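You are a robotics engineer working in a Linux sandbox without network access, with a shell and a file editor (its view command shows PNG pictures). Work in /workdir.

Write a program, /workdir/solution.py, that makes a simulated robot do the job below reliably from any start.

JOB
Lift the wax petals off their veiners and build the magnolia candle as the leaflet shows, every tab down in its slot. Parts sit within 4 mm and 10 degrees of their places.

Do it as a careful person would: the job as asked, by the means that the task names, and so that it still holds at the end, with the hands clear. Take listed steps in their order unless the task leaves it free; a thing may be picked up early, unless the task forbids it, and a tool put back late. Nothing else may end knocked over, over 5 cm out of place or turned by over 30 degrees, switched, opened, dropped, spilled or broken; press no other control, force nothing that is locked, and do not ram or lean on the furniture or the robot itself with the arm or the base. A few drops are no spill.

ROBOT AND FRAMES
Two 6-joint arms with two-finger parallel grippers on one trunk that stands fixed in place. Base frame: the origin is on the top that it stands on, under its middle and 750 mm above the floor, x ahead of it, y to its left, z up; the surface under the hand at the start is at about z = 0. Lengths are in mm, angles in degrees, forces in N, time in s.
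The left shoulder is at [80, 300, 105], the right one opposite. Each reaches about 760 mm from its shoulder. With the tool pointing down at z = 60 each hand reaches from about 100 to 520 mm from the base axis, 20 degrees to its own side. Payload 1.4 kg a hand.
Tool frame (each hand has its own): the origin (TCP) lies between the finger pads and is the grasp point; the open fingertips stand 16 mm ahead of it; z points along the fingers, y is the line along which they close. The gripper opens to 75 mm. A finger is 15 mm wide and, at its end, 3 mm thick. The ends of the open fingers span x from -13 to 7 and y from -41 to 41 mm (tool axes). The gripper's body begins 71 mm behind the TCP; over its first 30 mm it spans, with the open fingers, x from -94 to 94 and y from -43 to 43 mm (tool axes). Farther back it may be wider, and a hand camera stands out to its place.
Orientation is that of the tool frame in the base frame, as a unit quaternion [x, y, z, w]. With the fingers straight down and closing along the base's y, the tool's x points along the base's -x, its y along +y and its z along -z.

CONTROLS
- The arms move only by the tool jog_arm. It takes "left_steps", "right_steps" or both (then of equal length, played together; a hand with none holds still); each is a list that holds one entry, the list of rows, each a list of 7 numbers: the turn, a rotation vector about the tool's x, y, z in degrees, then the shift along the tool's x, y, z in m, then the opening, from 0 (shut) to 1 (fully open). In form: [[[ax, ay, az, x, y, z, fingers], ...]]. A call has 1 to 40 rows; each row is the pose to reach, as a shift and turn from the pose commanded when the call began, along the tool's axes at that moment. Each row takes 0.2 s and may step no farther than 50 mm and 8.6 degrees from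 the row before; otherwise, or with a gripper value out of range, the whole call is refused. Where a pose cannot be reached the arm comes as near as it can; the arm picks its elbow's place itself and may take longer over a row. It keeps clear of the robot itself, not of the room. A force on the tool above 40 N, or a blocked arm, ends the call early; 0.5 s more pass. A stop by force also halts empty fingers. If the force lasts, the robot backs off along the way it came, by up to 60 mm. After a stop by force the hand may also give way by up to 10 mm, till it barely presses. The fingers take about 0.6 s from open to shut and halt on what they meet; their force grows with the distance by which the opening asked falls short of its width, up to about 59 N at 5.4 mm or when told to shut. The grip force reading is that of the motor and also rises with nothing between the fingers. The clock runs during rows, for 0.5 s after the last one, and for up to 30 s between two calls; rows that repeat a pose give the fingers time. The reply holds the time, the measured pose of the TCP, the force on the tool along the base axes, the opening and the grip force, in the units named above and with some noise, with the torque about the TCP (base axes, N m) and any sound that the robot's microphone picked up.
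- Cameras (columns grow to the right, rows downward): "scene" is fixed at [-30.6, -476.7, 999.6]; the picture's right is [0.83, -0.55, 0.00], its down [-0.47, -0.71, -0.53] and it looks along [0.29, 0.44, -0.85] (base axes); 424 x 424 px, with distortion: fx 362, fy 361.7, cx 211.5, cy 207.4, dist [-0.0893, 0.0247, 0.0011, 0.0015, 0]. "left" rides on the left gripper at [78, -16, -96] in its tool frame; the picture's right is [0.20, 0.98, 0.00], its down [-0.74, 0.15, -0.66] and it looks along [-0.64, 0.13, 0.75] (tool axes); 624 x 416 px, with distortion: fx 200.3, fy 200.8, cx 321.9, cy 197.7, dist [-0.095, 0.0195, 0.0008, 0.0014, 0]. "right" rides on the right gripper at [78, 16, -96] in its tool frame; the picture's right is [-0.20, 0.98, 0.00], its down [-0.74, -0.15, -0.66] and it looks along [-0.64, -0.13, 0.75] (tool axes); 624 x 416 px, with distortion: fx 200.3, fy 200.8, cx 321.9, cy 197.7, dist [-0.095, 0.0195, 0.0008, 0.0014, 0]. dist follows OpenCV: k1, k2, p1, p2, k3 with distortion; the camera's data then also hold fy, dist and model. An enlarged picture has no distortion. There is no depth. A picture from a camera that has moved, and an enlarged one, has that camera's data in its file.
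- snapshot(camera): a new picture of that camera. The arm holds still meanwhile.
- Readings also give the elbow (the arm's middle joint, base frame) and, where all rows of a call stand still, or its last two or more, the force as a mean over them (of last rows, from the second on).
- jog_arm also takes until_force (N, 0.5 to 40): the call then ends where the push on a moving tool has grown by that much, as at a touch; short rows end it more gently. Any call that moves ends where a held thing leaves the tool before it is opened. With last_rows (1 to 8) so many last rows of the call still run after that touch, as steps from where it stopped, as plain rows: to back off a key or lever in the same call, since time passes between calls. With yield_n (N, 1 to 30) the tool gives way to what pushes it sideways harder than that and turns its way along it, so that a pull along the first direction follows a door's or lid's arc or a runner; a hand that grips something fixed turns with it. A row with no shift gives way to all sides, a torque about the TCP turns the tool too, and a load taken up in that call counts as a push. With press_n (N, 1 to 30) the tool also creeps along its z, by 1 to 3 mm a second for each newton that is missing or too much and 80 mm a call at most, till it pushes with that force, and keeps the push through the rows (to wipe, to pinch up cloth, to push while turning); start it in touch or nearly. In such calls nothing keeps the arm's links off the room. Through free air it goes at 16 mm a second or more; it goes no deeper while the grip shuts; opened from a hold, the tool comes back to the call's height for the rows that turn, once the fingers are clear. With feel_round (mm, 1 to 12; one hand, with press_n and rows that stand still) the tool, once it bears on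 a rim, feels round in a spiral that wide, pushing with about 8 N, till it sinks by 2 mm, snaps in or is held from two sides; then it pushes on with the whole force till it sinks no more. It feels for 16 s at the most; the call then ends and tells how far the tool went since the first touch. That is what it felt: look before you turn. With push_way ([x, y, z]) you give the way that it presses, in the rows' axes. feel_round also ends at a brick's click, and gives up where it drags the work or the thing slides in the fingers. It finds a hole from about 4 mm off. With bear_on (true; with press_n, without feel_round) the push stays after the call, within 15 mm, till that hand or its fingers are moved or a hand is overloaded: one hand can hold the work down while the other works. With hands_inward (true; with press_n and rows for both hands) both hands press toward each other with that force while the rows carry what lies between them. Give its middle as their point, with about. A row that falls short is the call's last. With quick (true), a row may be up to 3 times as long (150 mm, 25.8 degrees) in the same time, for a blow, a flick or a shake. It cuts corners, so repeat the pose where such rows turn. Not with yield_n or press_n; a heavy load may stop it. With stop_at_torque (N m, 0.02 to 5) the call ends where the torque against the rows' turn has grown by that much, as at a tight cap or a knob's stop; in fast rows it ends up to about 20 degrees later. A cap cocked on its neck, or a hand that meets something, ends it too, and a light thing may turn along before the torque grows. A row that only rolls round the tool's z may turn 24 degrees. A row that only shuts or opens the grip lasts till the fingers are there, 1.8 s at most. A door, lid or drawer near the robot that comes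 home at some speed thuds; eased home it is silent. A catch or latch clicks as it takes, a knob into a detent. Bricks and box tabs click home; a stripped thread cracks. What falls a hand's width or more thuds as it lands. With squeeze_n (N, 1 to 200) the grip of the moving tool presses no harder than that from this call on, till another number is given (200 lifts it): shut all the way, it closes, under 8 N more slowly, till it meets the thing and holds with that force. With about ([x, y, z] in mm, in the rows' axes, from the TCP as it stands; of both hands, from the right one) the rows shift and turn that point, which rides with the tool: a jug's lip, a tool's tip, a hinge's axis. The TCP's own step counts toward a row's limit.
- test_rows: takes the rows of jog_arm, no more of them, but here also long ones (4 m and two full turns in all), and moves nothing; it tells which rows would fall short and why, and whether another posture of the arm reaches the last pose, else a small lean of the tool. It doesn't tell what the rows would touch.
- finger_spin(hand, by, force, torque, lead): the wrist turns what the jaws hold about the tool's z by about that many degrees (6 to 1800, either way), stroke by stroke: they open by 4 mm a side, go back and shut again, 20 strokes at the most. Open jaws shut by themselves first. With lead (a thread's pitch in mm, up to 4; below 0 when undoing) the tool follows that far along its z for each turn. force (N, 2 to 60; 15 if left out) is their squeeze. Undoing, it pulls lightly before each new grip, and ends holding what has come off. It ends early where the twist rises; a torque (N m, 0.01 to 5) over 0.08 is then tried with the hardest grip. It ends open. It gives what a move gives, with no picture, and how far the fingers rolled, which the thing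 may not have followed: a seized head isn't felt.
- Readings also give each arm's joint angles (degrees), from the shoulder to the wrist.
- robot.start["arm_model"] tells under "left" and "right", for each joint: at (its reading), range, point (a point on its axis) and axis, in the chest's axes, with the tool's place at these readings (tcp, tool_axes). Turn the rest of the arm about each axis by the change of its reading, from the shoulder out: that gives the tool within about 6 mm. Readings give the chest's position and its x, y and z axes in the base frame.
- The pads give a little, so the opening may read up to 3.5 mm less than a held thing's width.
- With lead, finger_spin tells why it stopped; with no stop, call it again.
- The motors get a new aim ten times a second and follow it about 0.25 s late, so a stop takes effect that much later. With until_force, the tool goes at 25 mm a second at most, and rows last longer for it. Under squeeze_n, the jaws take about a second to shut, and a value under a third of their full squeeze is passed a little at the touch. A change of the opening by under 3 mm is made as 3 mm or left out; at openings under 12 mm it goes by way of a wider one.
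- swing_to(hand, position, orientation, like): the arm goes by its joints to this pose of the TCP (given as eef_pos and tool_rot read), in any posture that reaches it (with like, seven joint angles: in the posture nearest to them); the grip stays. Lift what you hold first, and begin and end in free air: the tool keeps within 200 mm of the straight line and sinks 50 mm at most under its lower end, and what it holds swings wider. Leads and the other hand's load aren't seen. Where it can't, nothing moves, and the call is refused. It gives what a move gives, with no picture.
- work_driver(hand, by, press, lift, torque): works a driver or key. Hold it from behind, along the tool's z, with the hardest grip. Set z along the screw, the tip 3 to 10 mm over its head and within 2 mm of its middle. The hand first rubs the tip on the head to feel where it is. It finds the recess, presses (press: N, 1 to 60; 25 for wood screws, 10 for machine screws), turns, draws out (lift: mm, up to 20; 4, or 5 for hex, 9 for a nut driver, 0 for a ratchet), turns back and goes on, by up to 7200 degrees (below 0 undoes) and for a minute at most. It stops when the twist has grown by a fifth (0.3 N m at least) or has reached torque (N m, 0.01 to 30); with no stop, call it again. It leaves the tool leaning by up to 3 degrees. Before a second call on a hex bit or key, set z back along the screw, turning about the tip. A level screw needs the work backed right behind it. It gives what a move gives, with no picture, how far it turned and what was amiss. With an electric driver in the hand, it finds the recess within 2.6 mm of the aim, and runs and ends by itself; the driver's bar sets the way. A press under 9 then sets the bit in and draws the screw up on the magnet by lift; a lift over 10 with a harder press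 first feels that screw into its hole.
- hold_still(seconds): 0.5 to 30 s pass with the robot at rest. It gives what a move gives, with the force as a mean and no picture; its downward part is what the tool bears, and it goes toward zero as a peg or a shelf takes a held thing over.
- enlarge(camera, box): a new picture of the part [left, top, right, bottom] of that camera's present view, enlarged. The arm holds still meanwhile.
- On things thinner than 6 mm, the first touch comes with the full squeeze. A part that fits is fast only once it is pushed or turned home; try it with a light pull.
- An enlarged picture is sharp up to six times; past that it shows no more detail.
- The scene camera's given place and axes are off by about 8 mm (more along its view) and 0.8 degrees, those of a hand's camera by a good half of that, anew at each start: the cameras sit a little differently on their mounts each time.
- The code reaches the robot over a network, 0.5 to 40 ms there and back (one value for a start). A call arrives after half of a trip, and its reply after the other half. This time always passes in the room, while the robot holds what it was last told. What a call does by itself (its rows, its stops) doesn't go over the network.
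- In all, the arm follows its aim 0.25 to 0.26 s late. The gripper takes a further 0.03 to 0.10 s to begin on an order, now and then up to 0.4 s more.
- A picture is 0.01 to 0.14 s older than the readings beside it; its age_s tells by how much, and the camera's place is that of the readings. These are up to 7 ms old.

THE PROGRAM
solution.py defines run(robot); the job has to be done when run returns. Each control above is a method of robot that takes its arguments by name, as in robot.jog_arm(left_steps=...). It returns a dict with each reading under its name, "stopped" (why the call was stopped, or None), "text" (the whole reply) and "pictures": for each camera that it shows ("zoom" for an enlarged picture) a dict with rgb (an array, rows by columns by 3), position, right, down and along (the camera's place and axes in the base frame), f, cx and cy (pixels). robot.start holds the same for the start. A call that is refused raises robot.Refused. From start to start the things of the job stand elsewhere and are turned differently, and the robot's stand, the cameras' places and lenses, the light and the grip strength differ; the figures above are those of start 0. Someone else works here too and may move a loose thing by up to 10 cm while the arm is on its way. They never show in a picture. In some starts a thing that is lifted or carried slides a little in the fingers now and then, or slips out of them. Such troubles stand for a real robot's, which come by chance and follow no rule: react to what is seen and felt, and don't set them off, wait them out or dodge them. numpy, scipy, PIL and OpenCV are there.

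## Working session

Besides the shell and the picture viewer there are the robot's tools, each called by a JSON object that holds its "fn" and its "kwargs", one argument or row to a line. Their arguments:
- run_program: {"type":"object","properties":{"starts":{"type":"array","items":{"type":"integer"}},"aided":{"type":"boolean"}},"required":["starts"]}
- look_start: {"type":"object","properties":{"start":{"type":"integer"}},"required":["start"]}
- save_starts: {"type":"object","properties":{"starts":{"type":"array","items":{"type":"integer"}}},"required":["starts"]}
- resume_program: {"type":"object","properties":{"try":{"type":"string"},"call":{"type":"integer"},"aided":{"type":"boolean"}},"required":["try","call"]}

Start 0 reads:
time_s: 0.0
left_eef_pos: [397.8, 293.9, 127.0]
left_tool_rot: [-0.002, 1.0, -0.006, -0.002]
left_wrist_force: [0.1, -0.2, 0.7]
left_moment: [0.01, -0.03, 0.01]
left_gripper_width: 75.0
left_gripper_force: 0.0
left_joint angles: [0.6, 25.0, 0.0, 73.6, 81.6, 89.3, 0.8]
left_elbow: [190.8, 299.1, 343.9]
right_eef_pos: [396.6, -294.3, 126.0]
right_tool_rot: [0.001, 1.0, 0.005, -0.005]
right_wrist_force: [0.0, 0.8, 0.6]
right_moment: [0.02, -0.03, -0.02]
right_gripper_width: 75.0
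right_gripper_force: 0.0
right_joint angles: [0.6, 25.1, 0.0, 73.7, 81.7, 89.4, 0.7]
right_elbow: [191.8, -299.1, 344.0]
chest position: [0.0, -0.1, 105.0]
chest axes: [[1.0, 0.0, 0.0], [0.0, 1.0, 0.0], [0.0, 0.0, 1.0]]
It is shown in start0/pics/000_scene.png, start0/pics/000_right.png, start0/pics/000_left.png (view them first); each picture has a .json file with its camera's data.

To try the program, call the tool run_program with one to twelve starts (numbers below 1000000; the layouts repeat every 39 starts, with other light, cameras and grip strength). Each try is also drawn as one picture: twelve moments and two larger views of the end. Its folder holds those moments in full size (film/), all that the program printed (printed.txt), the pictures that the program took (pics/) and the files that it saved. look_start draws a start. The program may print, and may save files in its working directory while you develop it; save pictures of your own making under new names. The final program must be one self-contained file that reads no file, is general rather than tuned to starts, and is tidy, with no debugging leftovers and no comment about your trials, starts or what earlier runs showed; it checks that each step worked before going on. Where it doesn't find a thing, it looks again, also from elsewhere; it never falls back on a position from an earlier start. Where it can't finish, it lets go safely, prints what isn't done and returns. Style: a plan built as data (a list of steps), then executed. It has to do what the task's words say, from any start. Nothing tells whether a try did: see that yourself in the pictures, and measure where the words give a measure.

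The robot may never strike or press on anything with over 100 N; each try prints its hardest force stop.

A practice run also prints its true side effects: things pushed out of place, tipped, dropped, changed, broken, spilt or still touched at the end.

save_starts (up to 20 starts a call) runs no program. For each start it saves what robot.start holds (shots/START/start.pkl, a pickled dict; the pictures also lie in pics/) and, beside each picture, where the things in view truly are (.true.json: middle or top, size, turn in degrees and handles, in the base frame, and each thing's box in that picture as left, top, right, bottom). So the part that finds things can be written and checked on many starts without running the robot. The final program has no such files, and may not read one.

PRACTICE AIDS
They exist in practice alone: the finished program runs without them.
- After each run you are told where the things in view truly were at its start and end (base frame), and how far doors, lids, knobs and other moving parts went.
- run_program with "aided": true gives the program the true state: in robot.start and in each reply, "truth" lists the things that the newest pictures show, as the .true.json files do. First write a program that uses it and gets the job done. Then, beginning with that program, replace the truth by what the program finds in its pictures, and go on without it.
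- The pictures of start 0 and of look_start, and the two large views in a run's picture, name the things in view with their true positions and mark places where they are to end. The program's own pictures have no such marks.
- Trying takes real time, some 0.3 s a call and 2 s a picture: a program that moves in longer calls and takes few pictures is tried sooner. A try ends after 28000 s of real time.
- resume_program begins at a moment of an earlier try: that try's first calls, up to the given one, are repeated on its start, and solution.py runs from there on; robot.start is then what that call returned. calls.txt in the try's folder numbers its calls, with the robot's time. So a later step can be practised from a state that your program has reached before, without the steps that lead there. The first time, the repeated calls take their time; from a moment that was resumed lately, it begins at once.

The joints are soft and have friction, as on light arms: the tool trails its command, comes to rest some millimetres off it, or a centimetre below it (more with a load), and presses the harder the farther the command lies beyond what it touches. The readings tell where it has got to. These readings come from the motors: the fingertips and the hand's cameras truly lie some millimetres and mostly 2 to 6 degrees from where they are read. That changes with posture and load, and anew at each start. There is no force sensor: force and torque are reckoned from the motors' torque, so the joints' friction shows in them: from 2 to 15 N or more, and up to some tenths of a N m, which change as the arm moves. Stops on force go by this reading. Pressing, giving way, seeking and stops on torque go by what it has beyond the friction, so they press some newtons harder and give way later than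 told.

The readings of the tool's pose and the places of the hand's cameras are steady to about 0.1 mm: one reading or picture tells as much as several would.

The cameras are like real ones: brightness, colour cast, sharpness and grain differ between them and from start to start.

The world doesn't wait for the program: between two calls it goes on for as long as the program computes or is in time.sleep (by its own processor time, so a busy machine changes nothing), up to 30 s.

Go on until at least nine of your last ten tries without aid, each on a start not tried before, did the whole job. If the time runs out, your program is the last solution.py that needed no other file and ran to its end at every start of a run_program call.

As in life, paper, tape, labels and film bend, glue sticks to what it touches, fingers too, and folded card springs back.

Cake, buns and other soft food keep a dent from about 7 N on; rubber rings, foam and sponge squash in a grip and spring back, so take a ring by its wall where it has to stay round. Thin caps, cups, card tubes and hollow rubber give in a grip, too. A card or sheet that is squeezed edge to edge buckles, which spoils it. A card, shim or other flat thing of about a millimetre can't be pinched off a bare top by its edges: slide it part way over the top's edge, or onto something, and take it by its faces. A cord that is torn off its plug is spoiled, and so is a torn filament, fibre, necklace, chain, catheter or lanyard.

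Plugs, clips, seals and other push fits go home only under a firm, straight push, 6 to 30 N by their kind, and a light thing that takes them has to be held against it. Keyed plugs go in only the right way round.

```bash
cd /workdir; ls -laR . | head -50; cat start0/pics/*.json; nproc; free -g
```

```text
.:
total 16
drwxr-xr-x  4 agent agent 4096 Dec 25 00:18 .
drwxr-xr-x 22 root  root  4096 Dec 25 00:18 ..
drwxr-xr-x  2 agent agent 4096 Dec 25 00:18 pics
drwxr-xr-x  3 agent agent 4096 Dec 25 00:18 start0

./pics:
total 8
drwxr-xr-x 2 agent agent 4096 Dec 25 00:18 .
drwxr-xr-x 4 agent agent 4096 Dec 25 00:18 ..

./start0:
total 12
drwxr-xr-x 3 agent agent 4096 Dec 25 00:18 .
drwxr-xr-x 4 agent agent 4096 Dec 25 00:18 ..
drwxr-xr-x 2 agent agent 4096 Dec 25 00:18 pics

./start0/pics:
total 980
drwxr-xr-x 2 agent agent   4096 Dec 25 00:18 .
drwxr-xr-x 3 agent agent   4096 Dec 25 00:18 ..
-rw-r--r-- 1 agent agent    273 Jan  1  1970 000_left.json
-rw-r--r-- 1 agent agent 357946 Jan  1  1970 000_left.png
-rw-r--r-- 1 agent agent    274 Jan  1  1970 000_right.json
-rw-r--r-- 1 agent agent 358666 Jan  1  1970 000_right.png
-rw-r--r-- 1 agent agent    273 Jan  1  1970 000_scene.json
-rw-r--r-- 1 agent agent 261173 Jan  1  1970 000_scene.png
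{"position": [319.6, 278.3, 223.3], "right": [-0.2058, 0.9785, -0.0108], "down": [0.7396, 0.1627, 0.6531], "along": [0.6408, 0.1265, -0.7572], "f": 200.3, "cx": 321.9, "cy": 197.7, "fy": 200.8, "dist": [-0.095, 0.0195, 0.0008, 0.0014, 0], "model": "radial", "age_s": 0.026}{"position": [320.0, -279.3, 223.8], "right": [0.2063, 0.9785, 0.0099], "down": [0.7437, -0.1633, 0.6482], "along": [0.6358, -0.1264, -0.7614], "f": 200.3, "cx": 321.9, "cy": 197.7, "fy": 200.8, "dist": [-0.095, 0.0195, 0.0008, 0.0014, 0], "model": "radial", "age_s": 0.039}{"position": [-30.6, -476.7, 999.6], "right": [0.8346, -0.5508, 0.0], "down": [-0.4683, -0.7096, -0.5264], "along": [0.2899, 0.4394, -0.8502], "f": 362.0, "cx": 211.5, "cy": 207.4, "fy": 361.7, "dist": [-0.0893, 0.0247, 0.0011, 0.0015, 0], "model": "radial", "age_s": 0.05}2
               total        used        free      shared  buff/cache   available
Mem:               3           0           3           0           0           3
Swap:              0           0           0
```

View /workdir/start0/pics/000_scene.png

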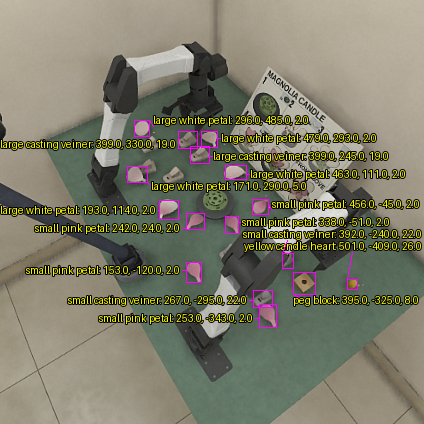

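View /workdir/start0/pics/000_right.png

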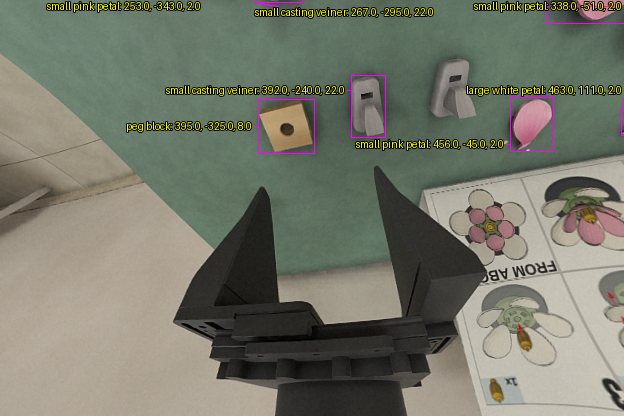

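View /workdir/start0/pics/000_left.png

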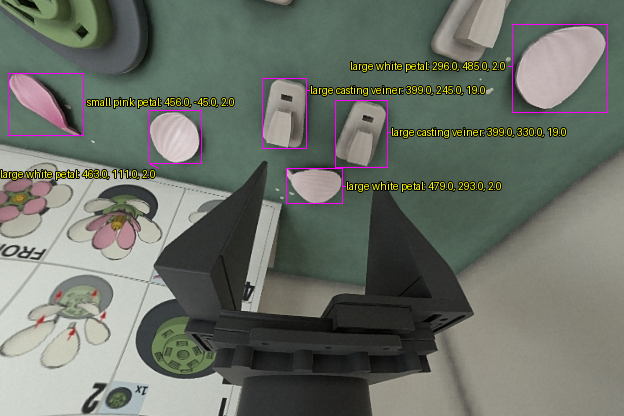

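{"fn": "save_starts", "kwargs": {
  "starts": [0,1,2,3,4,5,6,7,8,9,10,11,12,13,14,15,16,17,18,19]
}}

```text
shots/0: start.pkl, pics/000_scene.true.json, pics/000_right.true.json, pics/000_left.true.json
shots/1: start.pkl, pics/000_scene.true.json, pics/000_right.true.json, pics/000_left.true.json
shots/2: start.pkl, pics/000_scene.true.json, pics/000_right.true.json, pics/000_left.true.json
shots/3: start.pkl, pics/000_scene.true.json, pics/000_right.true.json, pics/000_left.true.json
shots/4: start.pkl, pics/000_scene.true.json, pics/000_right.true.json, pics/000_left.true.json
shots/5: start.pkl, pics/000_scene.true.json, pics/000_right.true.json, pics/000_left.true.json
shots/6: start.pkl, pics/000_scene.true.json, pics/000_right.true.json, pics/000_left.true.json
shots/7: start.pkl, pics/000_scene.true.json, pics/000_right.true.json, pics/000_left.true.json
shots/8: start.pkl, pics/000_scene.true.json, pics/000_right.true.json, pics/000_left.true.json
shots/9: start.pkl, pics/000_scene.true.json, pics/000_right.true.json, pics/000_left.true.json
shots/10: start.pkl, pics/000_scene.true.json, pics/000_right.true.json, pics/000_left.true.json
shots/11: start.pkl, pics/000_scene.true.json, pics/000_right.true.json, pics/000_left.true.json
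shots/12: start.pkl, pics/000_scene.true.json, pics/000_right.true.json, pics/000_left.true.json
shots/13: start.pkl, pics/000_scene.true.json, pics/000_right.true.json, pics/000_left.true.json
shots/14: start.pkl, pics/000_scene.true.json, pics/000_right.true.json, pics/000_left.true.json
shots/15: start.pkl, pics/000_scene.true.json, pics/000_right.true.json, pics/000_left.true.json
shots/16: start.pkl, pics/000_scene.true.json, pics/000_right.true.json, pics/000_left.true.json
shots/17: start.pkl, pics/000_scene.true.json, pics/000_right.true.json, pics/000_left.true.json
shots/18: start.pkl, pics/000_scene.true.json, pics/000_right.true.json, pics/000_left.true.json
shots/19: start.pkl, pics/000_scene.true.json, pics/000_right.true.json, pics/000_left.true.json
```

{"fn": "look_start", "kwargs": {
  "start": 1
}}

```text
time_s: 0.0
left_eef_pos: [397.5, 294.4, 117.3]
left_tool_rot: [-0.002, 1.0, -0.005, -0.002]
left_wrist_force: [0.7, -0.7, -0.3]
left_moment: [-0.03, -0.01, 0.02]
left_gripper_width: 74.9
left_gripper_force: 0.0
left_joint angles: [0.6, 24.7, 0.0, 76.2, 79.3, 89.4, 0.8]
left_elbow: [190.1, 299.1, 344.8]
right_eef_pos: [397.5, -293.9, 124.9]
right_tool_rot: [0.004, 1.0, 0.006, -0.005]
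right_wrist_force: [-0.4, 0.5, -0.1]
right_moment: [0.01, 0.01, -0.01]
right_gripper_width: 74.9
right_gripper_force: 0.0
right_joint angles: [0.5, 25.3, 0.0, 73.8, 81.6, 89.3, 0.9]
right_elbow: [193.0, -298.9, 344.1]
chest position: [0.1, -0.0, 104.9]
chest axes: [[1.0, 0.0, 0.0], [0.0, 1.0, 0.0], [0.0, 0.0, 1.0]]
pictures: runs/002_start1/pics/000_scene.png, runs/002_start1/pics/000_right.png, runs/002_start1/pics/000_left.png
```

```bash
cd /workdir; ls -R shots/0 runs; cat shots/0/pics/000_scene.true.json; echo; python3 -c "
import pickle
d=pickle.load(open('shots/0/start.pkl','rb'))
for k,v in d.items():
    if k!='pictures': print(k, v)
for k,v in d['pictures'].items(): print(k, {a:(b if a!='rgb' else b.shape) for a,b in v.items()})
"; python3 -V; pip list 2>/dev/null
```

```text
runs:
002_start1

runs/002_start1:
pics

runs/002_start1/pics:
000_left.json
000_left.png
000_right.json
000_right.png
000_scene.json
000_scene.png

shots/0:
pics
start.pkl

shots/0/pics:
000_left.json
000_left.png
000_left.true.json
000_right.json
000_right.png
000_right.true.json
000_scene.json
000_scene.png
000_scene.true.json
{"time_s": 0.0, "things": [{"name": "large white petal", "centre": [193.0, 114.0, 2.0], "size": [60.0, 54.0, 49.0], "yaw": 24.0, "tilt": 39, "foot_top_z": [-36.0, 40.0], "box": [159, 200, 178, 219]}, {"name": "large white petal", "centre": [171.0, 290.0, 5.0], "size": [60.0, 54.0, 49.0], "yaw": 96.0, "tilt": 43, "foot_top_z": [-41.0, 51.0], "box": [127, 166, 147, 182]}, {"name": "large white petal", "centre": [296.0, 485.0, 2.0], "size": [60.0, 54.0, 49.0], "yaw": -126.0, "tilt": 39, "foot_top_z": [-36.0, 40.0], "box": [134, 120, 149, 136]}, {"name": "large white petal", "centre": [479.0, 293.0, 2.0], "size": [60.0, 54.0, 49.0], "yaw": 84.0, "tilt": 39, "foot_top_z":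 [-36.0, 40.0], "box": [201, 131, 217, 147]}, {"name": "large white petal", "centre": [463.0, 111.0, 2.0], "size": [60.0, 54.0, 49.0], "yaw": 150.0, "tilt": 39, "foot_top_z": [-36.0, 40.0], "box": [225, 165, 246, 179]}, {"name": "small pink petal", "centre": [456.0, -45.0, 2.0], "size": [37.0, 39.0, 58.0], "yaw": -165.0, "tilt": 59, "foot_top_z": [-29.0, 32.0], "box": [252, 199, 268, 214]}, {"name": "small pink petal", "centre": [242.0, 24.0, 2.0], "size": [37.0, 39.0, 58.0], "yaw": 12.0, "tilt": 59, "foot_top_z": [-29.0, 32.0], "box": [186, 213, 204, 229]}, {"name": "small pink petal", "centre": [253.0, -343.0, 2.0], "size": [37.0, 39.0, 58.0], "yaw": 84.0, "tilt": 59, "foot_top_z": [-29.0, 32.0], "box": [259, 304, 276, 327]}, {"name": "small pink petal", "centre": [338.0, -51.0, 2.0], "size": [37.0, 39.0, 58.0], "yaw": 81.0, "tilt": 59, "foot_top_z": [-29.0, 32.0], "box": [225, 216, 238, 233]}, {"name": "small pink petal", "centre": [153.0, -120.0, 2.0], "size": [37.0, 39.0, 58.0], "yaw": 80.0, "tilt": 59, "foot_top_z": [-29.0, 32.0], "box": [186, 262, 201, 282]}, {"name": "yellow candle heart", "centre": [501.0, -409.0, 26.0], "size": [21.0, 21.0, 52.0], "yaw": 30.0, "tilt": 0, "foot_top_z": [0.0, 52.0], "box": [347, 279, 357, 289]}, {"name": "peg block", "centre": [395.0, -325.0, 8.0], "size": [45.0, 45.0, 16.0], "yaw": -90.0, "tilt": 0, "foot_top_z": [0.0, 16.0], "box": [293, 272, 315, 294]}, {"name": "large casting veiner", "centre": [399.0, 330.0, 19.0], "size": [67.0, 47.0, 38.0], "yaw": 0.0, "tilt": 0, "foot_top_z": [0.0, 38.0], "box": [178, 131, 197, 148]}, {"name": "large casting veiner", "centre": [399.0, 245.0, 19.0], "size": [67.0, 47.0, 38.0], "yaw": 0.0, "tilt": 0, "foot_top_z": [0.0, 38.0], "box": [190, 146, 209, 163]}, {"name": "small casting veiner", "centre":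 [392.0, -240.0, 22.0], "size": [52.0, 34.0, 45.0], "yaw": 0.0, "tilt": 0, "foot_top_z": [0.0, 45.0], "box": [282, 253, 293, 268]}, {"name": "small casting veiner", "centre": [267.0, -295.0, 22.0], "size": [52.0, 34.0, 45.0], "yaw": 0.0, "tilt": 0, "foot_top_z": [0.0, 45.0], "box": [253, 290, 272, 307]}]}
stopped None
text time_s: 0.0
left_eef_pos: [397.8, 293.9, 127.0]
left_tool_rot: [-0.002, 1.0, -0.006, -0.002]
left_wrist_force: [0.1, -0.2, 0.7]
left_moment: [0.01, -0.03, 0.01]
left_gripper_width: 75.0
left_gripper_force: 0.0
left_joint angles: [0.6, 25.0, 0.0, 73.6, 81.6, 89.3, 0.8]
left_elbow: [190.8, 299.1, 343.9]
right_eef_pos: [396.6, -294.3, 126.0]
right_tool_rot: [0.001, 1.0, 0.005, -0.005]
right_wrist_force: [0.0, 0.8, 0.6]
right_moment: [0.02, -0.03, -0.02]
right_gripper_width: 75.0
right_gripper_force: 0.0
right_joint angles: [0.6, 25.1, 0.0, 73.7, 81.7, 89.4, 0.7]
right_elbow: [191.8, -299.1, 344.0]
chest position: [0.0, -0.1, 105.0]
chest axes: [[1.0, 0.0, 0.0], [0.0, 1.0, 0.0], [0.0, 0.0, 1.0]]
time_s 0.0
left_eef_pos [397.8, 293.9, 127.0]
left_tool_rot [-0.002, 1.0, -0.006, -0.002]
left_wrist_force [0.1, -0.2, 0.7]
left_moment [0.01, -0.03, 0.01]
left_gripper_width 75.0
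left_gripper_force 0.0
left_joint angles [0.6, 25.0, 0.0, 73.6, 81.6, 89.3, 0.8]
left_elbow [190.8, 299.1, 343.9]
right_eef_pos [396.6, -294.3, 126.0]
right_tool_rot [0.001, 1.0, 0.005, -0.005]
right_wrist_force [0.0, 0.8, 0.6]
right_moment [0.02, -0.03, -0.02]
right_gripper_width 75.0
right_gripper_force 0.0
right_joint angles [0.6, 25.1, 0.0, 73.7, 81.7, 89.4, 0.7]
right_elbow [191.8, -299.1, 344.0]
chest position [0.0, -0.1, 105.0]
chest axes [[1.0, 0.0, 0.0], [0.0, 1.0, 0.0], [0.0, 0.0, 1.0]]
arm_model {'left': {'at': [0.59, 24.98, 0.0, 73.58, 81.65, 89.26, 0.82], 'range': [[-148.0, 173.0], [-88.0, 118.0], [0.0, 0.0], [2.0, 175.0], [-88.0, 88.0], [2.0, 178.0], [-118.0, 118.0]], 'point': [[60.0, 300.0, -40.9], [80.0, 299.8, 0.0], [80.0, 299.8, 0.0], [191.5, 298.6, 239.3], [442.7, 296.1, 262.2], [481.9, 295.7, 188.1], [442.3, 295.6, 152.9]], 'axis': [[0.0, 0.0, -1.0], [0.0102, 0.9999, 0.0], [0.0, 0.0, 0.0], [0.0102, 0.9999, 0.0], [0.0102, 0.9999, 0.0], [0.9999, -0.0102, -0.0036], [0.0038, 0.0128, 0.9999]], 'slides': [False, False, False, False, False, False, False], 'tcp': [397.8, 293.8, 22.1], 'tool_axes': [[-1.0, -0.0041, 0.0038], [-0.0041, 0.9999, -0.0128], [-0.0038, -0.0128, -0.9999]]}, 'right': {'at': [0.6, 25.09, 0.0, 73.75, 81.74, 89.39, 0.73], 'range': [[-148.0, 173.0], [-88.0, 118.0], [0.0, 0.0], [2.0, 175.0], [-88.0, 88.0], [2.0, 178.0], [-118.0, 118.0]], 'point': [[60.0, -300.0, -40.9], [80.0, -299.8, 0.0], [80.0, -299.8, 0.0], [191.9, -298.6, 239.1], [443.2, -296.0, 260.8], [482.0, -295.6, 186.4], [442.1, -295.6, 151.5]], 'axis': [[0.0, 0.0, 1.0], [-0.0104, 0.9999, 0.0], [0.0, 0.0, 0.0], [-0.0104, 0.9999, 0.0], [-0.0104, 0.9999, 0.0], [-0.9999, -0.0104, 0.01], [-0.0101, 0.0105, -0.9999]], 'slides': [False, False, False, False, False, False, False], 'tcp': [396.8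, -294.2, 20.9], 'tool_axes': [[-0.9999, 0.0023, 0.0101], [0.0024, 0.9999, 0.0105], [-0.0101, 0.0105, -0.9999]]}}
scene {'position': array([ -30.6, -476.7,  999.6]), 'right': array([ 0.8346, -0.5508,  0.    ]), 'down': array([-0.4683, -0.7096, -0.5264]), 'along': array([ 0.2899,  0.4394, -0.8502]), 'f': 362.0, 'cx': 211.5, 'cy': 207.4, 'fy': 361.7, 'dist': array([-0.0893,  0.0247,  0.0011,  0.0015,  0.    ]), 'model': 'radial', 'age_s': 0.05, 'rgb': (424, 424, 3)}
right {'position': array([ 320. , -279.3,  223.8]), 'right': array([0.2063, 0.9785, 0.0099]), 'down': array([ 0.7437, -0.1633,  0.6482]), 'along': array([ 0.6358, -0.1264, -0.7614]), 'f': 200.3, 'cx': 321.9, 'cy': 197.7, 'fy': 200.8, 'dist': array([-0.095 ,  0.0195,  0.0008,  0.0014,  0.    ]), 'model': 'radial', 'age_s': 0.039, 'rgb': (416, 624, 3)}
left {'position': array([319.6, 278.3, 223.3]), 'right': array([-0.2058,  0.9785, -0.0108]), 'down': array([0.7396, 0.1627, 0.6531]), 'along': array([ 0.6408,  0.1265, -0.7572]), 'f': 200.3, 'cx': 321.9, 'cy': 197.7, 'fy': 200.8, 'dist': array([-0.095 ,  0.0195,  0.0008,  0.0014,  0.    ]), 'model': 'radial', 'age_s': 0.026, 'rgb': (416, 624, 3)}
Python 3.13.15
```

View /workdir/runs/002_start1/pics/000_scene.png

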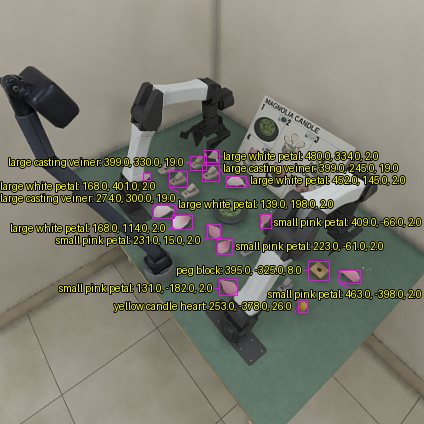

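```bash
cd /workdir; mkdir -p v; python3 -c "
import pickle,cv2,numpy as np
for s in (0,1):
  d=pickle.load(open(f'shots/{s}/start.pkl','rb'))
  for k,v in d['pictures'].items():
    im=v['rgb'][:,:,::-1]
    if k!='scene': im=im[::-1,::-1]
    cv2.imwrite(f'v/s{s}_{k}.png',cv2.resize(im,None,fx=2.5,fy=2.5,interpolation=cv2.INTER_CUBIC))
"
python3 - <<'E'
import json,glob
for s in range(20):
    seen={}
    for c in ('scene','left','right'):
        for t in json.load(open(f'/workdir/shots/{s}/pics/000_{c}.true.json'))['things']:
            seen[(t['name'],tuple(t['centre']))]=t
    print('start',s)
    if s<4:
      for k,t in sorted(seen.items()): print('   ',{a:b for a,b in t.items() if a!='box'})
    else: print('   ',[ (t['name'][:12],t['centre'],t['yaw'],t['tilt']) for k,t in sorted(seen.items()) if 'vein' not in k[0]])
E
```

```text
start 0
    {'name': 'large casting veiner', 'centre': [399.0, 245.0, 19.0], 'size': [67.0, 47.0, 38.0], 'yaw': 0.0, 'tilt': 0, 'foot_top_z': [0.0, 38.0]}
    {'name': 'large casting veiner', 'centre': [399.0, 330.0, 19.0], 'size': [67.0, 47.0, 38.0], 'yaw': 0.0, 'tilt': 0, 'foot_top_z': [0.0, 38.0]}
    {'name': 'large white petal', 'centre': [171.0, 290.0, 5.0], 'size': [60.0, 54.0, 49.0], 'yaw': 96.0, 'tilt': 43, 'foot_top_z': [-41.0, 51.0]}
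    {'name': 'large white petal', 'centre': [193.0, 114.0, 2.0], 'size': [60.0, 54.0, 49.0], 'yaw': 24.0, 'tilt': 39, 'foot_top_z': [-36.0, 40.0]}
    {'name': 'large white petal', 'centre': [296.0, 485.0, 2.0], 'size': [60.0, 54.0, 49.0], 'yaw': -126.0, 'tilt': 39, 'foot_top_z': [-36.0, 40.0]}
    {'name': 'large white petal', 'centre': [463.0, 111.0, 2.0], 'size': [60.0, 54.0, 49.0], 'yaw': 150.0, 'tilt': 39, 'foot_top_z': [-36.0, 40.0]}
    {'name': 'large white petal', 'centre': [479.0, 293.0, 2.0], 'size': [60.0, 54.0, 49.0], 'yaw': 84.0, 'tilt': 39, 'foot_top_z': [-36.0, 40.0]}
    {'name': 'peg block', 'centre': [395.0, -325.0, 8.0], 'size': [45.0, 45.0, 16.0], 'yaw': -90.0, 'tilt': 0, 'foot_top_z': [0.0, 16.0]}
    {'name': 'small casting veiner', 'centre': [267.0, -295.0, 22.0], 'size': [52.0, 34.0, 45.0], 'yaw': 0.0, 'tilt': 0, 'foot_top_z': [0.0, 45.0]}
    {'name': 'small casting veiner', 'centre': [392.0, -240.0, 22.0], 'size': [52.0, 34.0, 45.0], 'yaw': 0.0, 'tilt': 0, 'foot_top_z': [0.0, 45.0]}
    {'name': 'small pink petal', 'centre': [153.0, -120.0, 2.0], 'size': [37.0, 39.0, 58.0], 'yaw': 80.0, 'tilt': 59, 'foot_top_z': [-29.0, 32.0]}
    {'name': 'small pink petal', 'centre': [242.0, 24.0, 2.0], 'size': [37.0, 39.0, 58.0], 'yaw': 12.0, 'tilt': 59, 'foot_top_z': [-29.0, 32.0]}
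    {'name': 'small pink petal', 'centre': [253.0, -343.0, 2.0], 'size': [37.0, 39.0, 58.0], 'yaw': 84.0, 'tilt': 59, 'foot_top_z': [-29.0, 32.0]}
    {'name': 'small pink petal', 'centre': [338.0, -51.0, 2.0], 'size': [37.0, 39.0, 58.0], 'yaw': 81.0, 'tilt': 59, 'foot_top_z': [-29.0, 32.0]}
    {'name': 'small pink petal', 'centre': [456.0, -45.0, 2.0], 'size': [37.0, 39.0, 58.0], 'yaw': -165.0, 'tilt': 59, 'foot_top_z': [-29.0, 32.0]}
    {'name': 'yellow candle heart', 'centre': [501.0, -409.0, 26.0], 'size': [21.0, 21.0, 52.0], 'yaw': 30.0, 'tilt': 0, 'foot_top_z': [0.0, 52.0]}
start 1
    {'name': 'large casting veiner', 'centre': [274.0, 300.0, 19.0], 'size': [67.0, 47.0, 38.0], 'yaw': 0.0, 'tilt': 0, 'foot_top_z': [0.0, 38.0]}
    {'name': 'large casting veiner', 'centre': [399.0, 245.0, 19.0], 'size': [67.0, 47.0, 38.0], 'yaw': 0.0, 'tilt': 0, 'foot_top_z': [0.0, 38.0]}
    {'name': 'large casting veiner', 'centre': [399.0, 330.0, 19.0], 'size': [67.0, 47.0, 38.0], 'yaw': 0.0, 'tilt': 0, 'foot_top_z': [0.0, 38.0]}
    {'name': 'large white petal', 'centre': [139.0, 198.0, 2.0], 'size': [60.0, 54.0, 49.0], 'yaw': 155.0, 'tilt': 39, 'foot_top_z': [-36.0, 40.0]}
    {'name': 'large white petal', 'centre': [168.0, 114.0, 2.0], 'size': [60.0, 54.0, 49.0], 'yaw': 175.0, 'tilt': 39, 'foot_top_z': [-36.0, 40.0]}
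    {'name': 'large white petal', 'centre': [168.0, 401.0, 2.0], 'size': [60.0, 54.0, 49.0], 'yaw': 38.0, 'tilt': 39, 'foot_top_z': [-36.0, 40.0]}
    {'name': 'large white petal', 'centre': [452.0, 145.0, 2.0], 'size': [60.0, 54.0, 49.0], 'yaw': 121.0, 'tilt': 39, 'foot_top_z': [-36.0, 40.0]}
    {'name': 'large white petal', 'centre': [480.0, 334.0, 2.0], 'size': [60.0, 54.0, 49.0], 'yaw': 89.0, 'tilt': 39, 'foot_top_z': [-36.0, 40.0]}
    {'name': 'peg block', 'centre': [395.0, -325.0, 8.0], 'size': [45.0, 45.0, 16.0], 'yaw': -90.0, 'tilt': 0, 'foot_top_z': [0.0, 16.0]}
    {'name': 'small casting veiner', 'centre': [392.0, -240.0, 22.0], 'size': [52.0, 34.0, 45.0], 'yaw': 0.0, 'tilt': 0, 'foot_top_z': [0.0, 45.0]}
    {'name': 'small pink petal', 'centre': [131.0, -182.0, 2.0], 'size': [37.0, 39.0, 58.0], 'yaw': -81.0, 'tilt': 59, 'foot_top_z': [-29.0, 32.0]}
    {'name': 'small pink petal', 'centre': [223.0, -61.0, 2.0], 'size': [37.0, 39.0, 58.0], 'yaw': -167.0, 'tilt': 59, 'foot_top_z': [-29.0, 32.0]}
    {'name': 'small pink petal', 'centre': [231.0, 15.0, 2.0], 'size': [37.0, 39.0, 58.0], 'yaw': -96.0, 'tilt': 59, 'foot_top_z': [-29.0, 32.0]}
    {'name': 'small pink petal', 'centre': [409.0, -66.0, 2.0], 'size': [37.0, 39.0, 58.0], 'yaw': 20.0, 'tilt': 59, 'foot_top_z': [-29.0, 32.0]}
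    {'name': 'small pink petal', 'centre': [463.0, -398.0, 2.0], 'size': [37.0, 39.0, 58.0], 'yaw': -65.0, 'tilt': 59, 'foot_top_z': [-29.0, 32.0]}
    {'name': 'yellow candle heart', 'centre': [253.0, -378.0, 26.0], 'size': [21.0, 21.0, 52.0], 'yaw': -134.0, 'tilt': 0, 'foot_top_z': [0.0, 52.0]}
start 2
    {'name': 'large casting veiner', 'centre': [274.0, 315.0, 19.0], 'size': [67.0, 47.0, 38.0], 'yaw': 0.0, 'tilt': 0, 'foot_top_z': [0.0, 38.0]}
    {'name': 'large casting veiner', 'centre': [274.0, 400.0, 19.0], 'size': [67.0, 47.0, 38.0], 'yaw': 0.0, 'tilt': 0, 'foot_top_z': [0.0, 38.0]}
    {'name': 'large casting veiner', 'centre': [399.0, 345.0, 19.0], 'size': [67.0, 47.0, 38.0], 'yaw': 0.0, 'tilt': 0, 'foot_top_z': [0.0, 38.0]}
    {'name': 'large casting veiner', 'centre': [399.0, 430.0, 19.0], 'size': [67.0, 47.0, 38.0], 'yaw': 0.0, 'tilt': 0, 'foot_top_z': [0.0, 38.0]}
    {'name': 'large white petal', 'centre': [142.0, 554.0, 2.0], 'size': [60.0, 54.0, 49.0], 'yaw': 16.0, 'tilt': 39, 'foot_top_z': [-36.0, 40.0]}
    {'name': 'large white petal', 'centre': [171.0, 236.0, 2.0], 'size': [60.0, 54.0, 49.0], 'yaw': 47.0, 'tilt': 39, 'foot_top_z': [-36.0, 40.0]}
    {'name': 'large white petal', 'centre': [176.0, 409.0, 2.0], 'size': [60.0, 54.0, 49.0], 'yaw': 159.0, 'tilt': 39, 'foot_top_z': [-36.0, 40.0]}
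    {'name': 'large white petal', 'centre': [476.0, 219.0, 2.0], 'size': [60.0, 54.0, 49.0], 'yaw': -92.0, 'tilt': 39, 'foot_top_z': [-36.0, 40.0]}
    {'name': 'large white petal', 'centre': [489.0, 429.0, 2.0], 'size': [60.0, 54.0, 49.0], 'yaw': -18.0, 'tilt': 39, 'foot_top_z': [-36.0, 40.0]}
    {'name': 'peg block', 'centre': [395.0, -225.0, 8.0], 'size': [45.0, 45.0, 16.0], 'yaw': -90.0, 'tilt': 0, 'foot_top_z': [0.0, 16.0]}
    {'name': 'small pink petal', 'centre': [173.0, -37.0, 2.0], 'size': [37.0, 39.0, 58.0], 'yaw': 158.0, 'tilt': 59, 'foot_top_z': [-29.0, 32.0]}
    {'name': 'small pink petal', 'centre': [235.0, -284.0, 2.0], 'size': [37.0, 39.0, 58.0], 'yaw': 81.0, 'tilt': 59, 'foot_top_z': [-29.0, 32.0]}
    {'name': 'small pink petal', 'centre': [267.0, 252.0, 2.0], 'size': [37.0, 39.0, 58.0], 'yaw': 172.0, 'tilt': 59, 'foot_top_z': [-29.0, 32.0]}
    {'name': 'small pink petal', 'centre': [359.0, -277.0, 2.0], 'size': [37.0, 39.0, 58.0], 'yaw': 73.0, 'tilt': 59, 'foot_top_z': [-29.0, 32.0]}
    {'name': 'small pink petal', 'centre': [464.0, 59.0, 2.0], 'size': [37.0, 39.0, 58.0], 'yaw': 157.0, 'tilt': 59, 'foot_top_z': [-29.0, 32.0]}
    {'name': 'yellow candle heart', 'centre': [371.0, 54.0, 26.0], 'size': [21.0, 21.0, 52.0], 'yaw': 14.0, 'tilt': 0, 'foot_top_z': [0.0, 52.0]}
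start 3
    {'name': 'large casting veiner', 'centre': [274.0, 285.0, 19.0], 'size': [67.0, 47.0, 38.0], 'yaw': 0.0, 'tilt': 0, 'foot_top_z': [0.0, 38.0]}
    {'name': 'large casting veiner', 'centre': [399.0, 230.0, 19.0], 'size': [67.0, 47.0, 38.0], 'yaw': 0.0, 'tilt': 0, 'foot_top_z': [0.0, 38.0]}
    {'name': 'large white petal', 'centre': [212.0, 13.0, 2.0], 'size': [60.0, 54.0, 49.0], 'yaw': 121.0, 'tilt': 39, 'foot_top_z': [-36.0, 40.0]}
    {'name': 'large white petal', 'centre': [240.0, 209.0, 27.0], 'size': [60.0, 54.0, 49.0], 'yaw': -7.0, 'tilt': 2, 'foot_top_z': [2.0, 53.0]}
    {'name': 'large white petal', 'centre': [273.0, 126.0, 27.0], 'size': [60.0, 54.0, 49.0], 'yaw': 3.0, 'tilt': 2, 'foot_top_z': [2.0, 53.0]}
    {'name': 'large white petal', 'centre': [374.0, 338.0, 2.0], 'size': [60.0, 54.0, 49.0], 'yaw': 60.0, 'tilt': 39, 'foot_top_z': [-36.0, 40.0]}
    {'name': 'large white petal', 'centre': [463.0, -27.0, 2.0], 'size': [60.0, 54.0, 49.0], 'yaw': -77.0, 'tilt': 39, 'foot_top_z': [-36.0, 40.0]}
    {'name': 'small casting veiner', 'centre': [267.0, -310.0, 22.0], 'size': [52.0, 34.0, 45.0], 'yaw': 0.0, 'tilt': 0, 'foot_top_z': [0.0, 45.0]}
    {'name': 'small casting veiner', 'centre': [392.0, -340.0, 22.0], 'size': [52.0, 34.0, 45.0], 'yaw': 0.0, 'tilt': 0, 'foot_top_z': [0.0, 45.0]}
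    {'name': 'small casting veiner', 'centre': [392.0, -255.0, 22.0], 'size': [52.0, 34.0, 45.0], 'yaw': 0.0, 'tilt': 0, 'foot_top_z': [0.0, 45.0]}
    {'name': 'small pink petal', 'centre': [181.0, -95.0, 2.0], 'size': [37.0, 39.0, 58.0], 'yaw': 79.0, 'tilt': 59, 'foot_top_z': [-29.0, 32.0]}
    {'name': 'small pink petal', 'centre': [197.0, -372.0, 2.0], 'size': [37.0, 39.0, 58.0], 'yaw': -104.0, 'tilt': 59, 'foot_top_z': [-29.0, 32.0]}
    {'name': 'small pink petal', 'centre': [353.0, -173.0, 2.0], 'size': [37.0, 39.0, 58.0], 'yaw': -171.0, 'tilt': 59, 'foot_top_z': [-29.0, 32.0]}
    {'name': 'small pink petal', 'centre': [460.0, -370.0, 2.0], 'size': [37.0, 39.0, 58.0], 'yaw': -167.0, 'tilt': 59, 'foot_top_z': [-29.0, 32.0]}
    {'name': 'small pink petal', 'centre': [465.0, -146.0, 2.0], 'size': [37.0, 39.0, 58.0], 'yaw': 95.0, 'tilt': 59, 'foot_top_z': [-29.0, 32.0]}
    {'name': 'yellow candle heart', 'centre': [445.0, -284.0, 26.0], 'size': [21.0, 21.0, 52.0], 'yaw': -85.0, 'tilt': 0, 'foot_top_z': [0.0, 52.0]}
start 4
    [('large white ', [188.0, 489.0, 7.0], -104.0, 46), ('large white ', [327.0, 366.0, 27.0], -4.0, 2), ('large white ', [400.0, 470.0, 2.0], -29.0, 39), ('large white ', [413.0, 190.0, 2.0], 49.0, 39), ('large white ', [418.0, 293.0, 2.0], -134.0, 39), ('peg block', [345.0, -275.0, 8.0], -90.0, 0), ('small pink p', [100.0, 32.0, 2.0], 84.0, 59), ('small pink p', [392.0, -350.0, 2.0], 175.0, 59), ('small pink p', [401.0, -17.0, 2.0], 86.0, 59), ('small pink p', [433.0, -134.0, 2.0], 40.0, 59), ('small pink p', [443.0, -229.0, 2.0], -119.0, 59), ('yellow candl', [103.0, -157.0, 26.0], -82.0, 0)]
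start 5
    [('large white ', [116.0, 147.0, 2.0], 93.0, 39), ('large white ', [167.0, 11.0, 2.0], 158.0, 39), ('large white ', [303.0, 92.0, 27.0], 2.0, 2), ('large white ', [323.0, -38.0, 2.0], -121.0, 39), ('large white ', [505.0, 156.0, 2.0], 166.0, 39), ('small pink p', [142.0, -473.0, 2.0], 121.0, 59), ('small pink p', [343.0, -283.0, 2.0], -166.0, 59), ('small pink p', [428.0, -601.0, 2.0], 162.0, 59), ('small pink p', [540.0, -510.0, 2.0], 148.0, 59), ('small pink p', [544.0, -401.0, 2.0], 108.0, 59), ('yellow candl', [335.0, -435.0, 26.0], -33.0, 0)]
start 6
    [('large white ', [171.0, 188.0, 2.0], 53.0, 39), ('large white ', [238.0, 385.0, 27.0], 16.0, 2), ('large white ', [304.0, 480.0, 2.0], 147.0, 39), ('large white ', [440.0, 177.0, 2.0], 101.0, 39), ('large white ', [456.0, 35.0, 2.0], 97.0, 39), ('peg block', [395.0, -325.0, 8.0], -90.0, 0), ('small pink p', [146.0, -54.0, 2.0], -135.0, 59), ('small pink p', [197.0, 32.0, 2.0], -116.0, 59), ('small pink p', [435.0, -76.0, 2.0], -110.0, 59), ('small pink p', [499.0, -228.0, 2.0], -103.0, 59), ('small pink p', [559.0, -354.0, 2.0], -131.0, 59), ('yellow candl', [470.0, -267.0, 26.0], -179.0, 0)]
start 7
    [('large white ', [128.0, -112.0, 2.0], -155.0, 39), ('large white ', [250.0, 206.0, 18.0], 49.0, 32), ('large white ', [263.0, -11.0, 10.0], 90.0, 28), ('large white ', [457.0, -242.0, 2.0], 74.0, 39), ('large white ', [477.0, 197.0, 2.0], -70.0, 39), ('small pink p', [125.0, -431.0, 2.0], 63.0, 59), ('small pink p', [170.0, -542.0, 2.0], -13.0, 59), ('small pink p', [186.0, -284.0, 2.0], -153.0, 59), ('small pink p', [448.0, -385.0, 2.0], -175.0, 59), ('small pink p', [494.0, -525.0, 2.0], 116.0, 59), ('yellow candl', [354.0, -579.0, 26.0], -129.0, 0)]
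start 8
    [('flower base', [335.0, -155.0, 18.0], -90.0, 0), ('large white ', [148.0, 3.0, 2.0], -128.0, 39), ('large white ', [284.0, 100.0, 27.0], 0.0, 2), ('large white ', [405.0, 167.0, 6.0], 59.0, 46), ('large white ', [460.0, -46.0, 2.0], -4.0, 39), ('large white ', [466.0, 47.0, 9.0], -178.0, 28), ('small pink p', [170.0, -188.0, 2.0], -173.0, 59), ('small pink p', [186.0, -504.0, 2.0], 83.0, 59), ('small pink p', [280.0, -576.0, 2.0], 153.0, 59), ('small pink p', [334.0, -248.0, 2.0], 63.0, 59), ('small pink p', [477.0, -255.0, 2.0], 20.0, 59), ('yellow candl', [125.0, -478.0, 26.0], -159.0, 0)]
start 9
    [('large white ', [159.0, 229.0, 2.0], -22.0, 39), ('large white ', [163.0, 379.0, 27.0], 27.0, 2), ('large white ', [384.0, 532.0, 2.0], 130.0, 39), ('large white ', [449.0, 244.0, 2.0], 72.0, 39), ('large white ', [514.0, 419.0, 2.0], 87.0, 39), ('peg block', [395.0, -225.0, 8.0], -90.0, 0), ('small pink p', [198.0, -271.0, 2.0], 64.0, 59), ('small pink p', [205.0, -45.0, 2.0], -83.0, 59), ('small pink p', [310.0, 27.0, 2.0], -154.0, 59), ('small pink p', [467.0, 69.0, 2.0], -124.0, 59), ('small pink p', [490.0, -72.0, 2.0], 76.0, 59), ('yellow candl', [121.0, -54.0, 26.0], 58.0, 0)]
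start 10
    [('flower base', [335.0, 245.0, 18.0], -90.0, 0), ('large white ', [107.0, 587.0, 2.0], 76.0, 39), ('large white ', [164.0, 235.0, 2.0], -65.0, 39), ('large white ', [254.0, 505.0, 23.0], -173.0, 5), ('large white ', [405.0, 596.0, 2.0], -43.0, 39), ('large white ', [421.0, 416.0, 9.0], 131.0, 28), ('leaflet', [614.0, 229.0, 133.0], -87.0, 0), ('peg block', [395.0, -125.0, 8.0], -90.0, 0), ('small pink p', [196.0, 161.0, 2.0], 142.0, 59), ('small pink p', [220.0, -182.0, 2.0], -70.0, 59), ('small pink p', [266.0, -78.0, 2.0], -26.0, 59), ('small pink p', [450.0, 318.0, 2.0], 54.0, 59), ('small pink p', [457.0, 91.0, 2.0], -42.0, 59), ('yellow candl', [102.0, 156.0, 26.0], 101.0, 0)]
start 11
    [('large white ', [103.0, 11.0, 2.0], -116.0, 39), ('large white ', [184.0, 239.0, 2.0], -175.0, 39), ('large white ', [288.0, 199.0, 27.0], -5.0, 2), ('large white ', [437.0, 69.0, 2.0], 50.0, 39), ('large white ', [501.0, 306.0, 2.0], 75.0, 39), ('small pink p', [228.0, -126.0, 2.0], 43.0, 59), ('small pink p', [294.0, -543.0, 2.0], -97.0, 59), ('small pink p', [380.0, -319.0, 2.0], 100.0, 59), ('small pink p', [475.0, -36.0, 2.0], 118.0, 59), ('small pink p', [479.0, -139.0, 2.0], -55.0, 59), ('yellow candl', [480.0, -318.0, 26.0], 35.0, 0)]
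start 12
    [('large white ', [45.0, 158.0, 2.0], -154.0, 39), ('large white ', [141.0, 142.0, 2.0], -106.0, 39), ('large white ', [361.0, 453.0, 2.0], 69.0, 39), ('large white ', [414.0, 98.0, 2.0], -151.0, 39), ('large white ', [457.0, 278.0, 4.0], -137.0, 43), ('peg block', [345.0, -375.0, 8.0], -90.0, 0), ('small pink p', [116.0, -114.0, 2.0], 155.0, 59), ('small pink p', [244.0, -413.0, 2.0], 145.0, 59), ('small pink p', [274.0, 118.0, 2.0], 90.0, 59), ('small pink p', [406.0, -140.0, 2.0], 174.0, 59), ('small pink p', [413.0, -8.0, 2.0], 70.0, 59), ('yellow candl', [338.0, -125.0, 26.0], -36.0, 0)]
start 13
    [('flower base', [335.0, 145.0, 18.0], -90.0, 0), ('large white ', [93.0, 150.0, 2.0], -51.0, 39), ('large white ', [169.0, 394.0, 2.0], -95.0, 39), ('large white ', [185.0, 191.0, 2.0], -77.0, 39), ('large white ', [431.0, 537.0, 2.0], 88.0, 39), ('large white ', [475.0, 444.0, 2.0], -89.0, 39), ('peg block', [395.0, -225.0, 8.0], -90.0, 0), ('small pink p', [165.0, -15.0, 2.0], -137.0, 59), ('small pink p', [270.0, 25.0, 2.0], -111.0, 59), ('small pink p', [313.0, -178.0, 10.0], -163.0, 45), ('small pink p', [536.0, -205.0, 2.0], 153.0, 59), ('yellow candl', [450.0, 143.0, 26.0], -150.0, 0)]
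start 14
    [('flower base', [335.0, 145.0, 18.0], -90.0, 0), ('large white ', [186.0, 198.0, 2.0], -12.0, 39), ('large white ', [385.0, 420.0, 27.0], 9.0, 2), ('large white ', [459.0, 169.0, 2.0], -68.0, 39), ('large white ', [561.0, 446.0, 2.0], 174.0, 39), ('peg block', [395.0, -225.0, 8.0], -90.0, 0), ('small pink p', [192.0, 125.0, 2.0], 133.0, 59), ('small pink p', [320.0, -304.0, 2.0], -26.0, 59), ('small pink p', [394.0, 273.0, 2.0], 21.0, 59), ('small pink p', [417.0, -336.0, 2.0], 27.0, 59), ('small pink p', [467.0, 95.0, 2.0], 8.0, 59), ('yellow candl', [202.0, -164.0, 26.0], -53.0, 0)]
start 15
    [('large white ', [182.0, 251.0, 2.0], 100.0, 39), ('large white ', [204.0, 68.0, 2.0], -73.0, 39), ('large white ', [290.0, 157.0, 27.0], -3.0, 2), ('large white ', [301.0, 300.0, 27.0], 2.0, 2), ('large white ', [420.0, 485.0, 2.0], 10.0, 39), ('peg block', [395.0, -325.0, 8.0], -90.0, 0), ('small pink p', [189.0, -368.0, 2.0], 167.0, 59), ('small pink p', [194.0, -140.0, 2.0], -8.0, 59), ('small pink p', [333.0, -78.0, 2.0], -159.0, 59), ('small pink p', [453.0, -143.0, 2.0], 158.0, 59), ('small pink p', [516.0, -370.0, 2.0], -20.0, 59), ('yellow candl', [485.0, -33.0, 26.0], 171.0, 0)]
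start 16
    [('large white ', [137.0, 462.0, 15.0], 101.0, 35), ('large white ', [195.0, 181.0, 2.0], 94.0, 39), ('large white ', [258.0, 320.0, 7.0], -77.0, 46), ('large white ', [428.0, 363.0, 15.0], -144.0, 55), ('large white ', [441.0, 268.0, 2.0], 51.0, 39), ('peg block', [395.0, -225.0, 8.0], -90.0, 0), ('small pink p', [207.0, 33.0, 2.0], -171.0, 59), ('small pink p', [322.0, -286.0, 2.0], -84.0, 59), ('small pink p', [332.0, 28.0, 2.0], -153.0, 59), ('small pink p', [461.0, 182.0, 2.0], 31.0, 59), ('small pink p', [509.0, -115.0, 2.0], -118.0, 59), ('yellow candl', [427.0, 28.0, 26.0], -57.0, 0)]
start 17
    [('large white ', [165.0, 370.0, 2.0], 175.0, 39), ('large white ', [169.0, 265.0, 2.0], -93.0, 39), ('large white ', [172.0, 143.0, 2.0], -103.0, 39), ('large white ', [191.0, 13.0, 2.0], -31.0, 39), ('large white ', [493.0, 324.0, 2.0], 146.0, 39), ('peg block', [395.0, -325.0, 8.0], -90.0, 0), ('small pink p', [124.0, -42.0, 2.0], 19.0, 59), ('small pink p', [256.0, -387.0, 2.0], 152.0, 59), ('small pink p', [342.0, -88.0, 2.0], -155.0, 59), ('small pink p', [535.0, -203.0, 2.0], 5.0, 59), ('small pink p', [560.0, -289.0, 2.0], -145.0, 59), ('yellow candl', [184.0, -81.0, 26.0], 14.0, 0)]
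start 18
    [('large white ', [187.0, 211.0, 11.0], -62.0, 28), ('large white ', [193.0, 42.0, 2.0], -111.0, 39), ('large white ', [305.0, 379.0, 2.0], 80.0, 39), ('large white ', [481.0, 186.0, 2.0], -179.0, 39), ('large white ', [582.0, 232.0, 2.0], -69.0, 39), ('small pink p', [175.0, -48.0, 2.0], 170.0, 59), ('small pink p', [209.0, -332.0, 2.0], -12.0, 59), ('small pink p', [365.0, -191.0, 2.0], -156.0, 59), ('small pink p', [453.0, -220.0, 2.0], -104.0, 59), ('small pink p', [496.0, -296.0, 2.0], -33.0, 59), ('yellow candl', [241.0, -175.0, 26.0], 82.0, 0)]
start 19
    [('large white ', [187.0, 118.0, 2.0], -38.0, 39), ('large white ', [314.0, 53.0, 2.0], 10.0, 39), ('large white ', [423.0, 62.0, 2.0], 165.0, 39), ('large white ', [440.0, 314.0, 2.0], -151.0, 39), ('large white ', [553.0, 216.0, 2.0], -48.0, 39), ('small pink p', [96.0, -429.0, 2.0], -22.0, 59), ('small pink p', [120.0, -111.0, 2.0], 51.0, 59), ('small pink p', [224.0, 57.0, 2.0], 87.0, 59), ('small pink p', [337.0, -251.0, 9.0], -5.0, 46), ('small pink p', [487.0, -453.0, 2.0], -169.0, 59), ('yellow candl', [439.0, -157.0, 26.0], -111.0, 0)]
```

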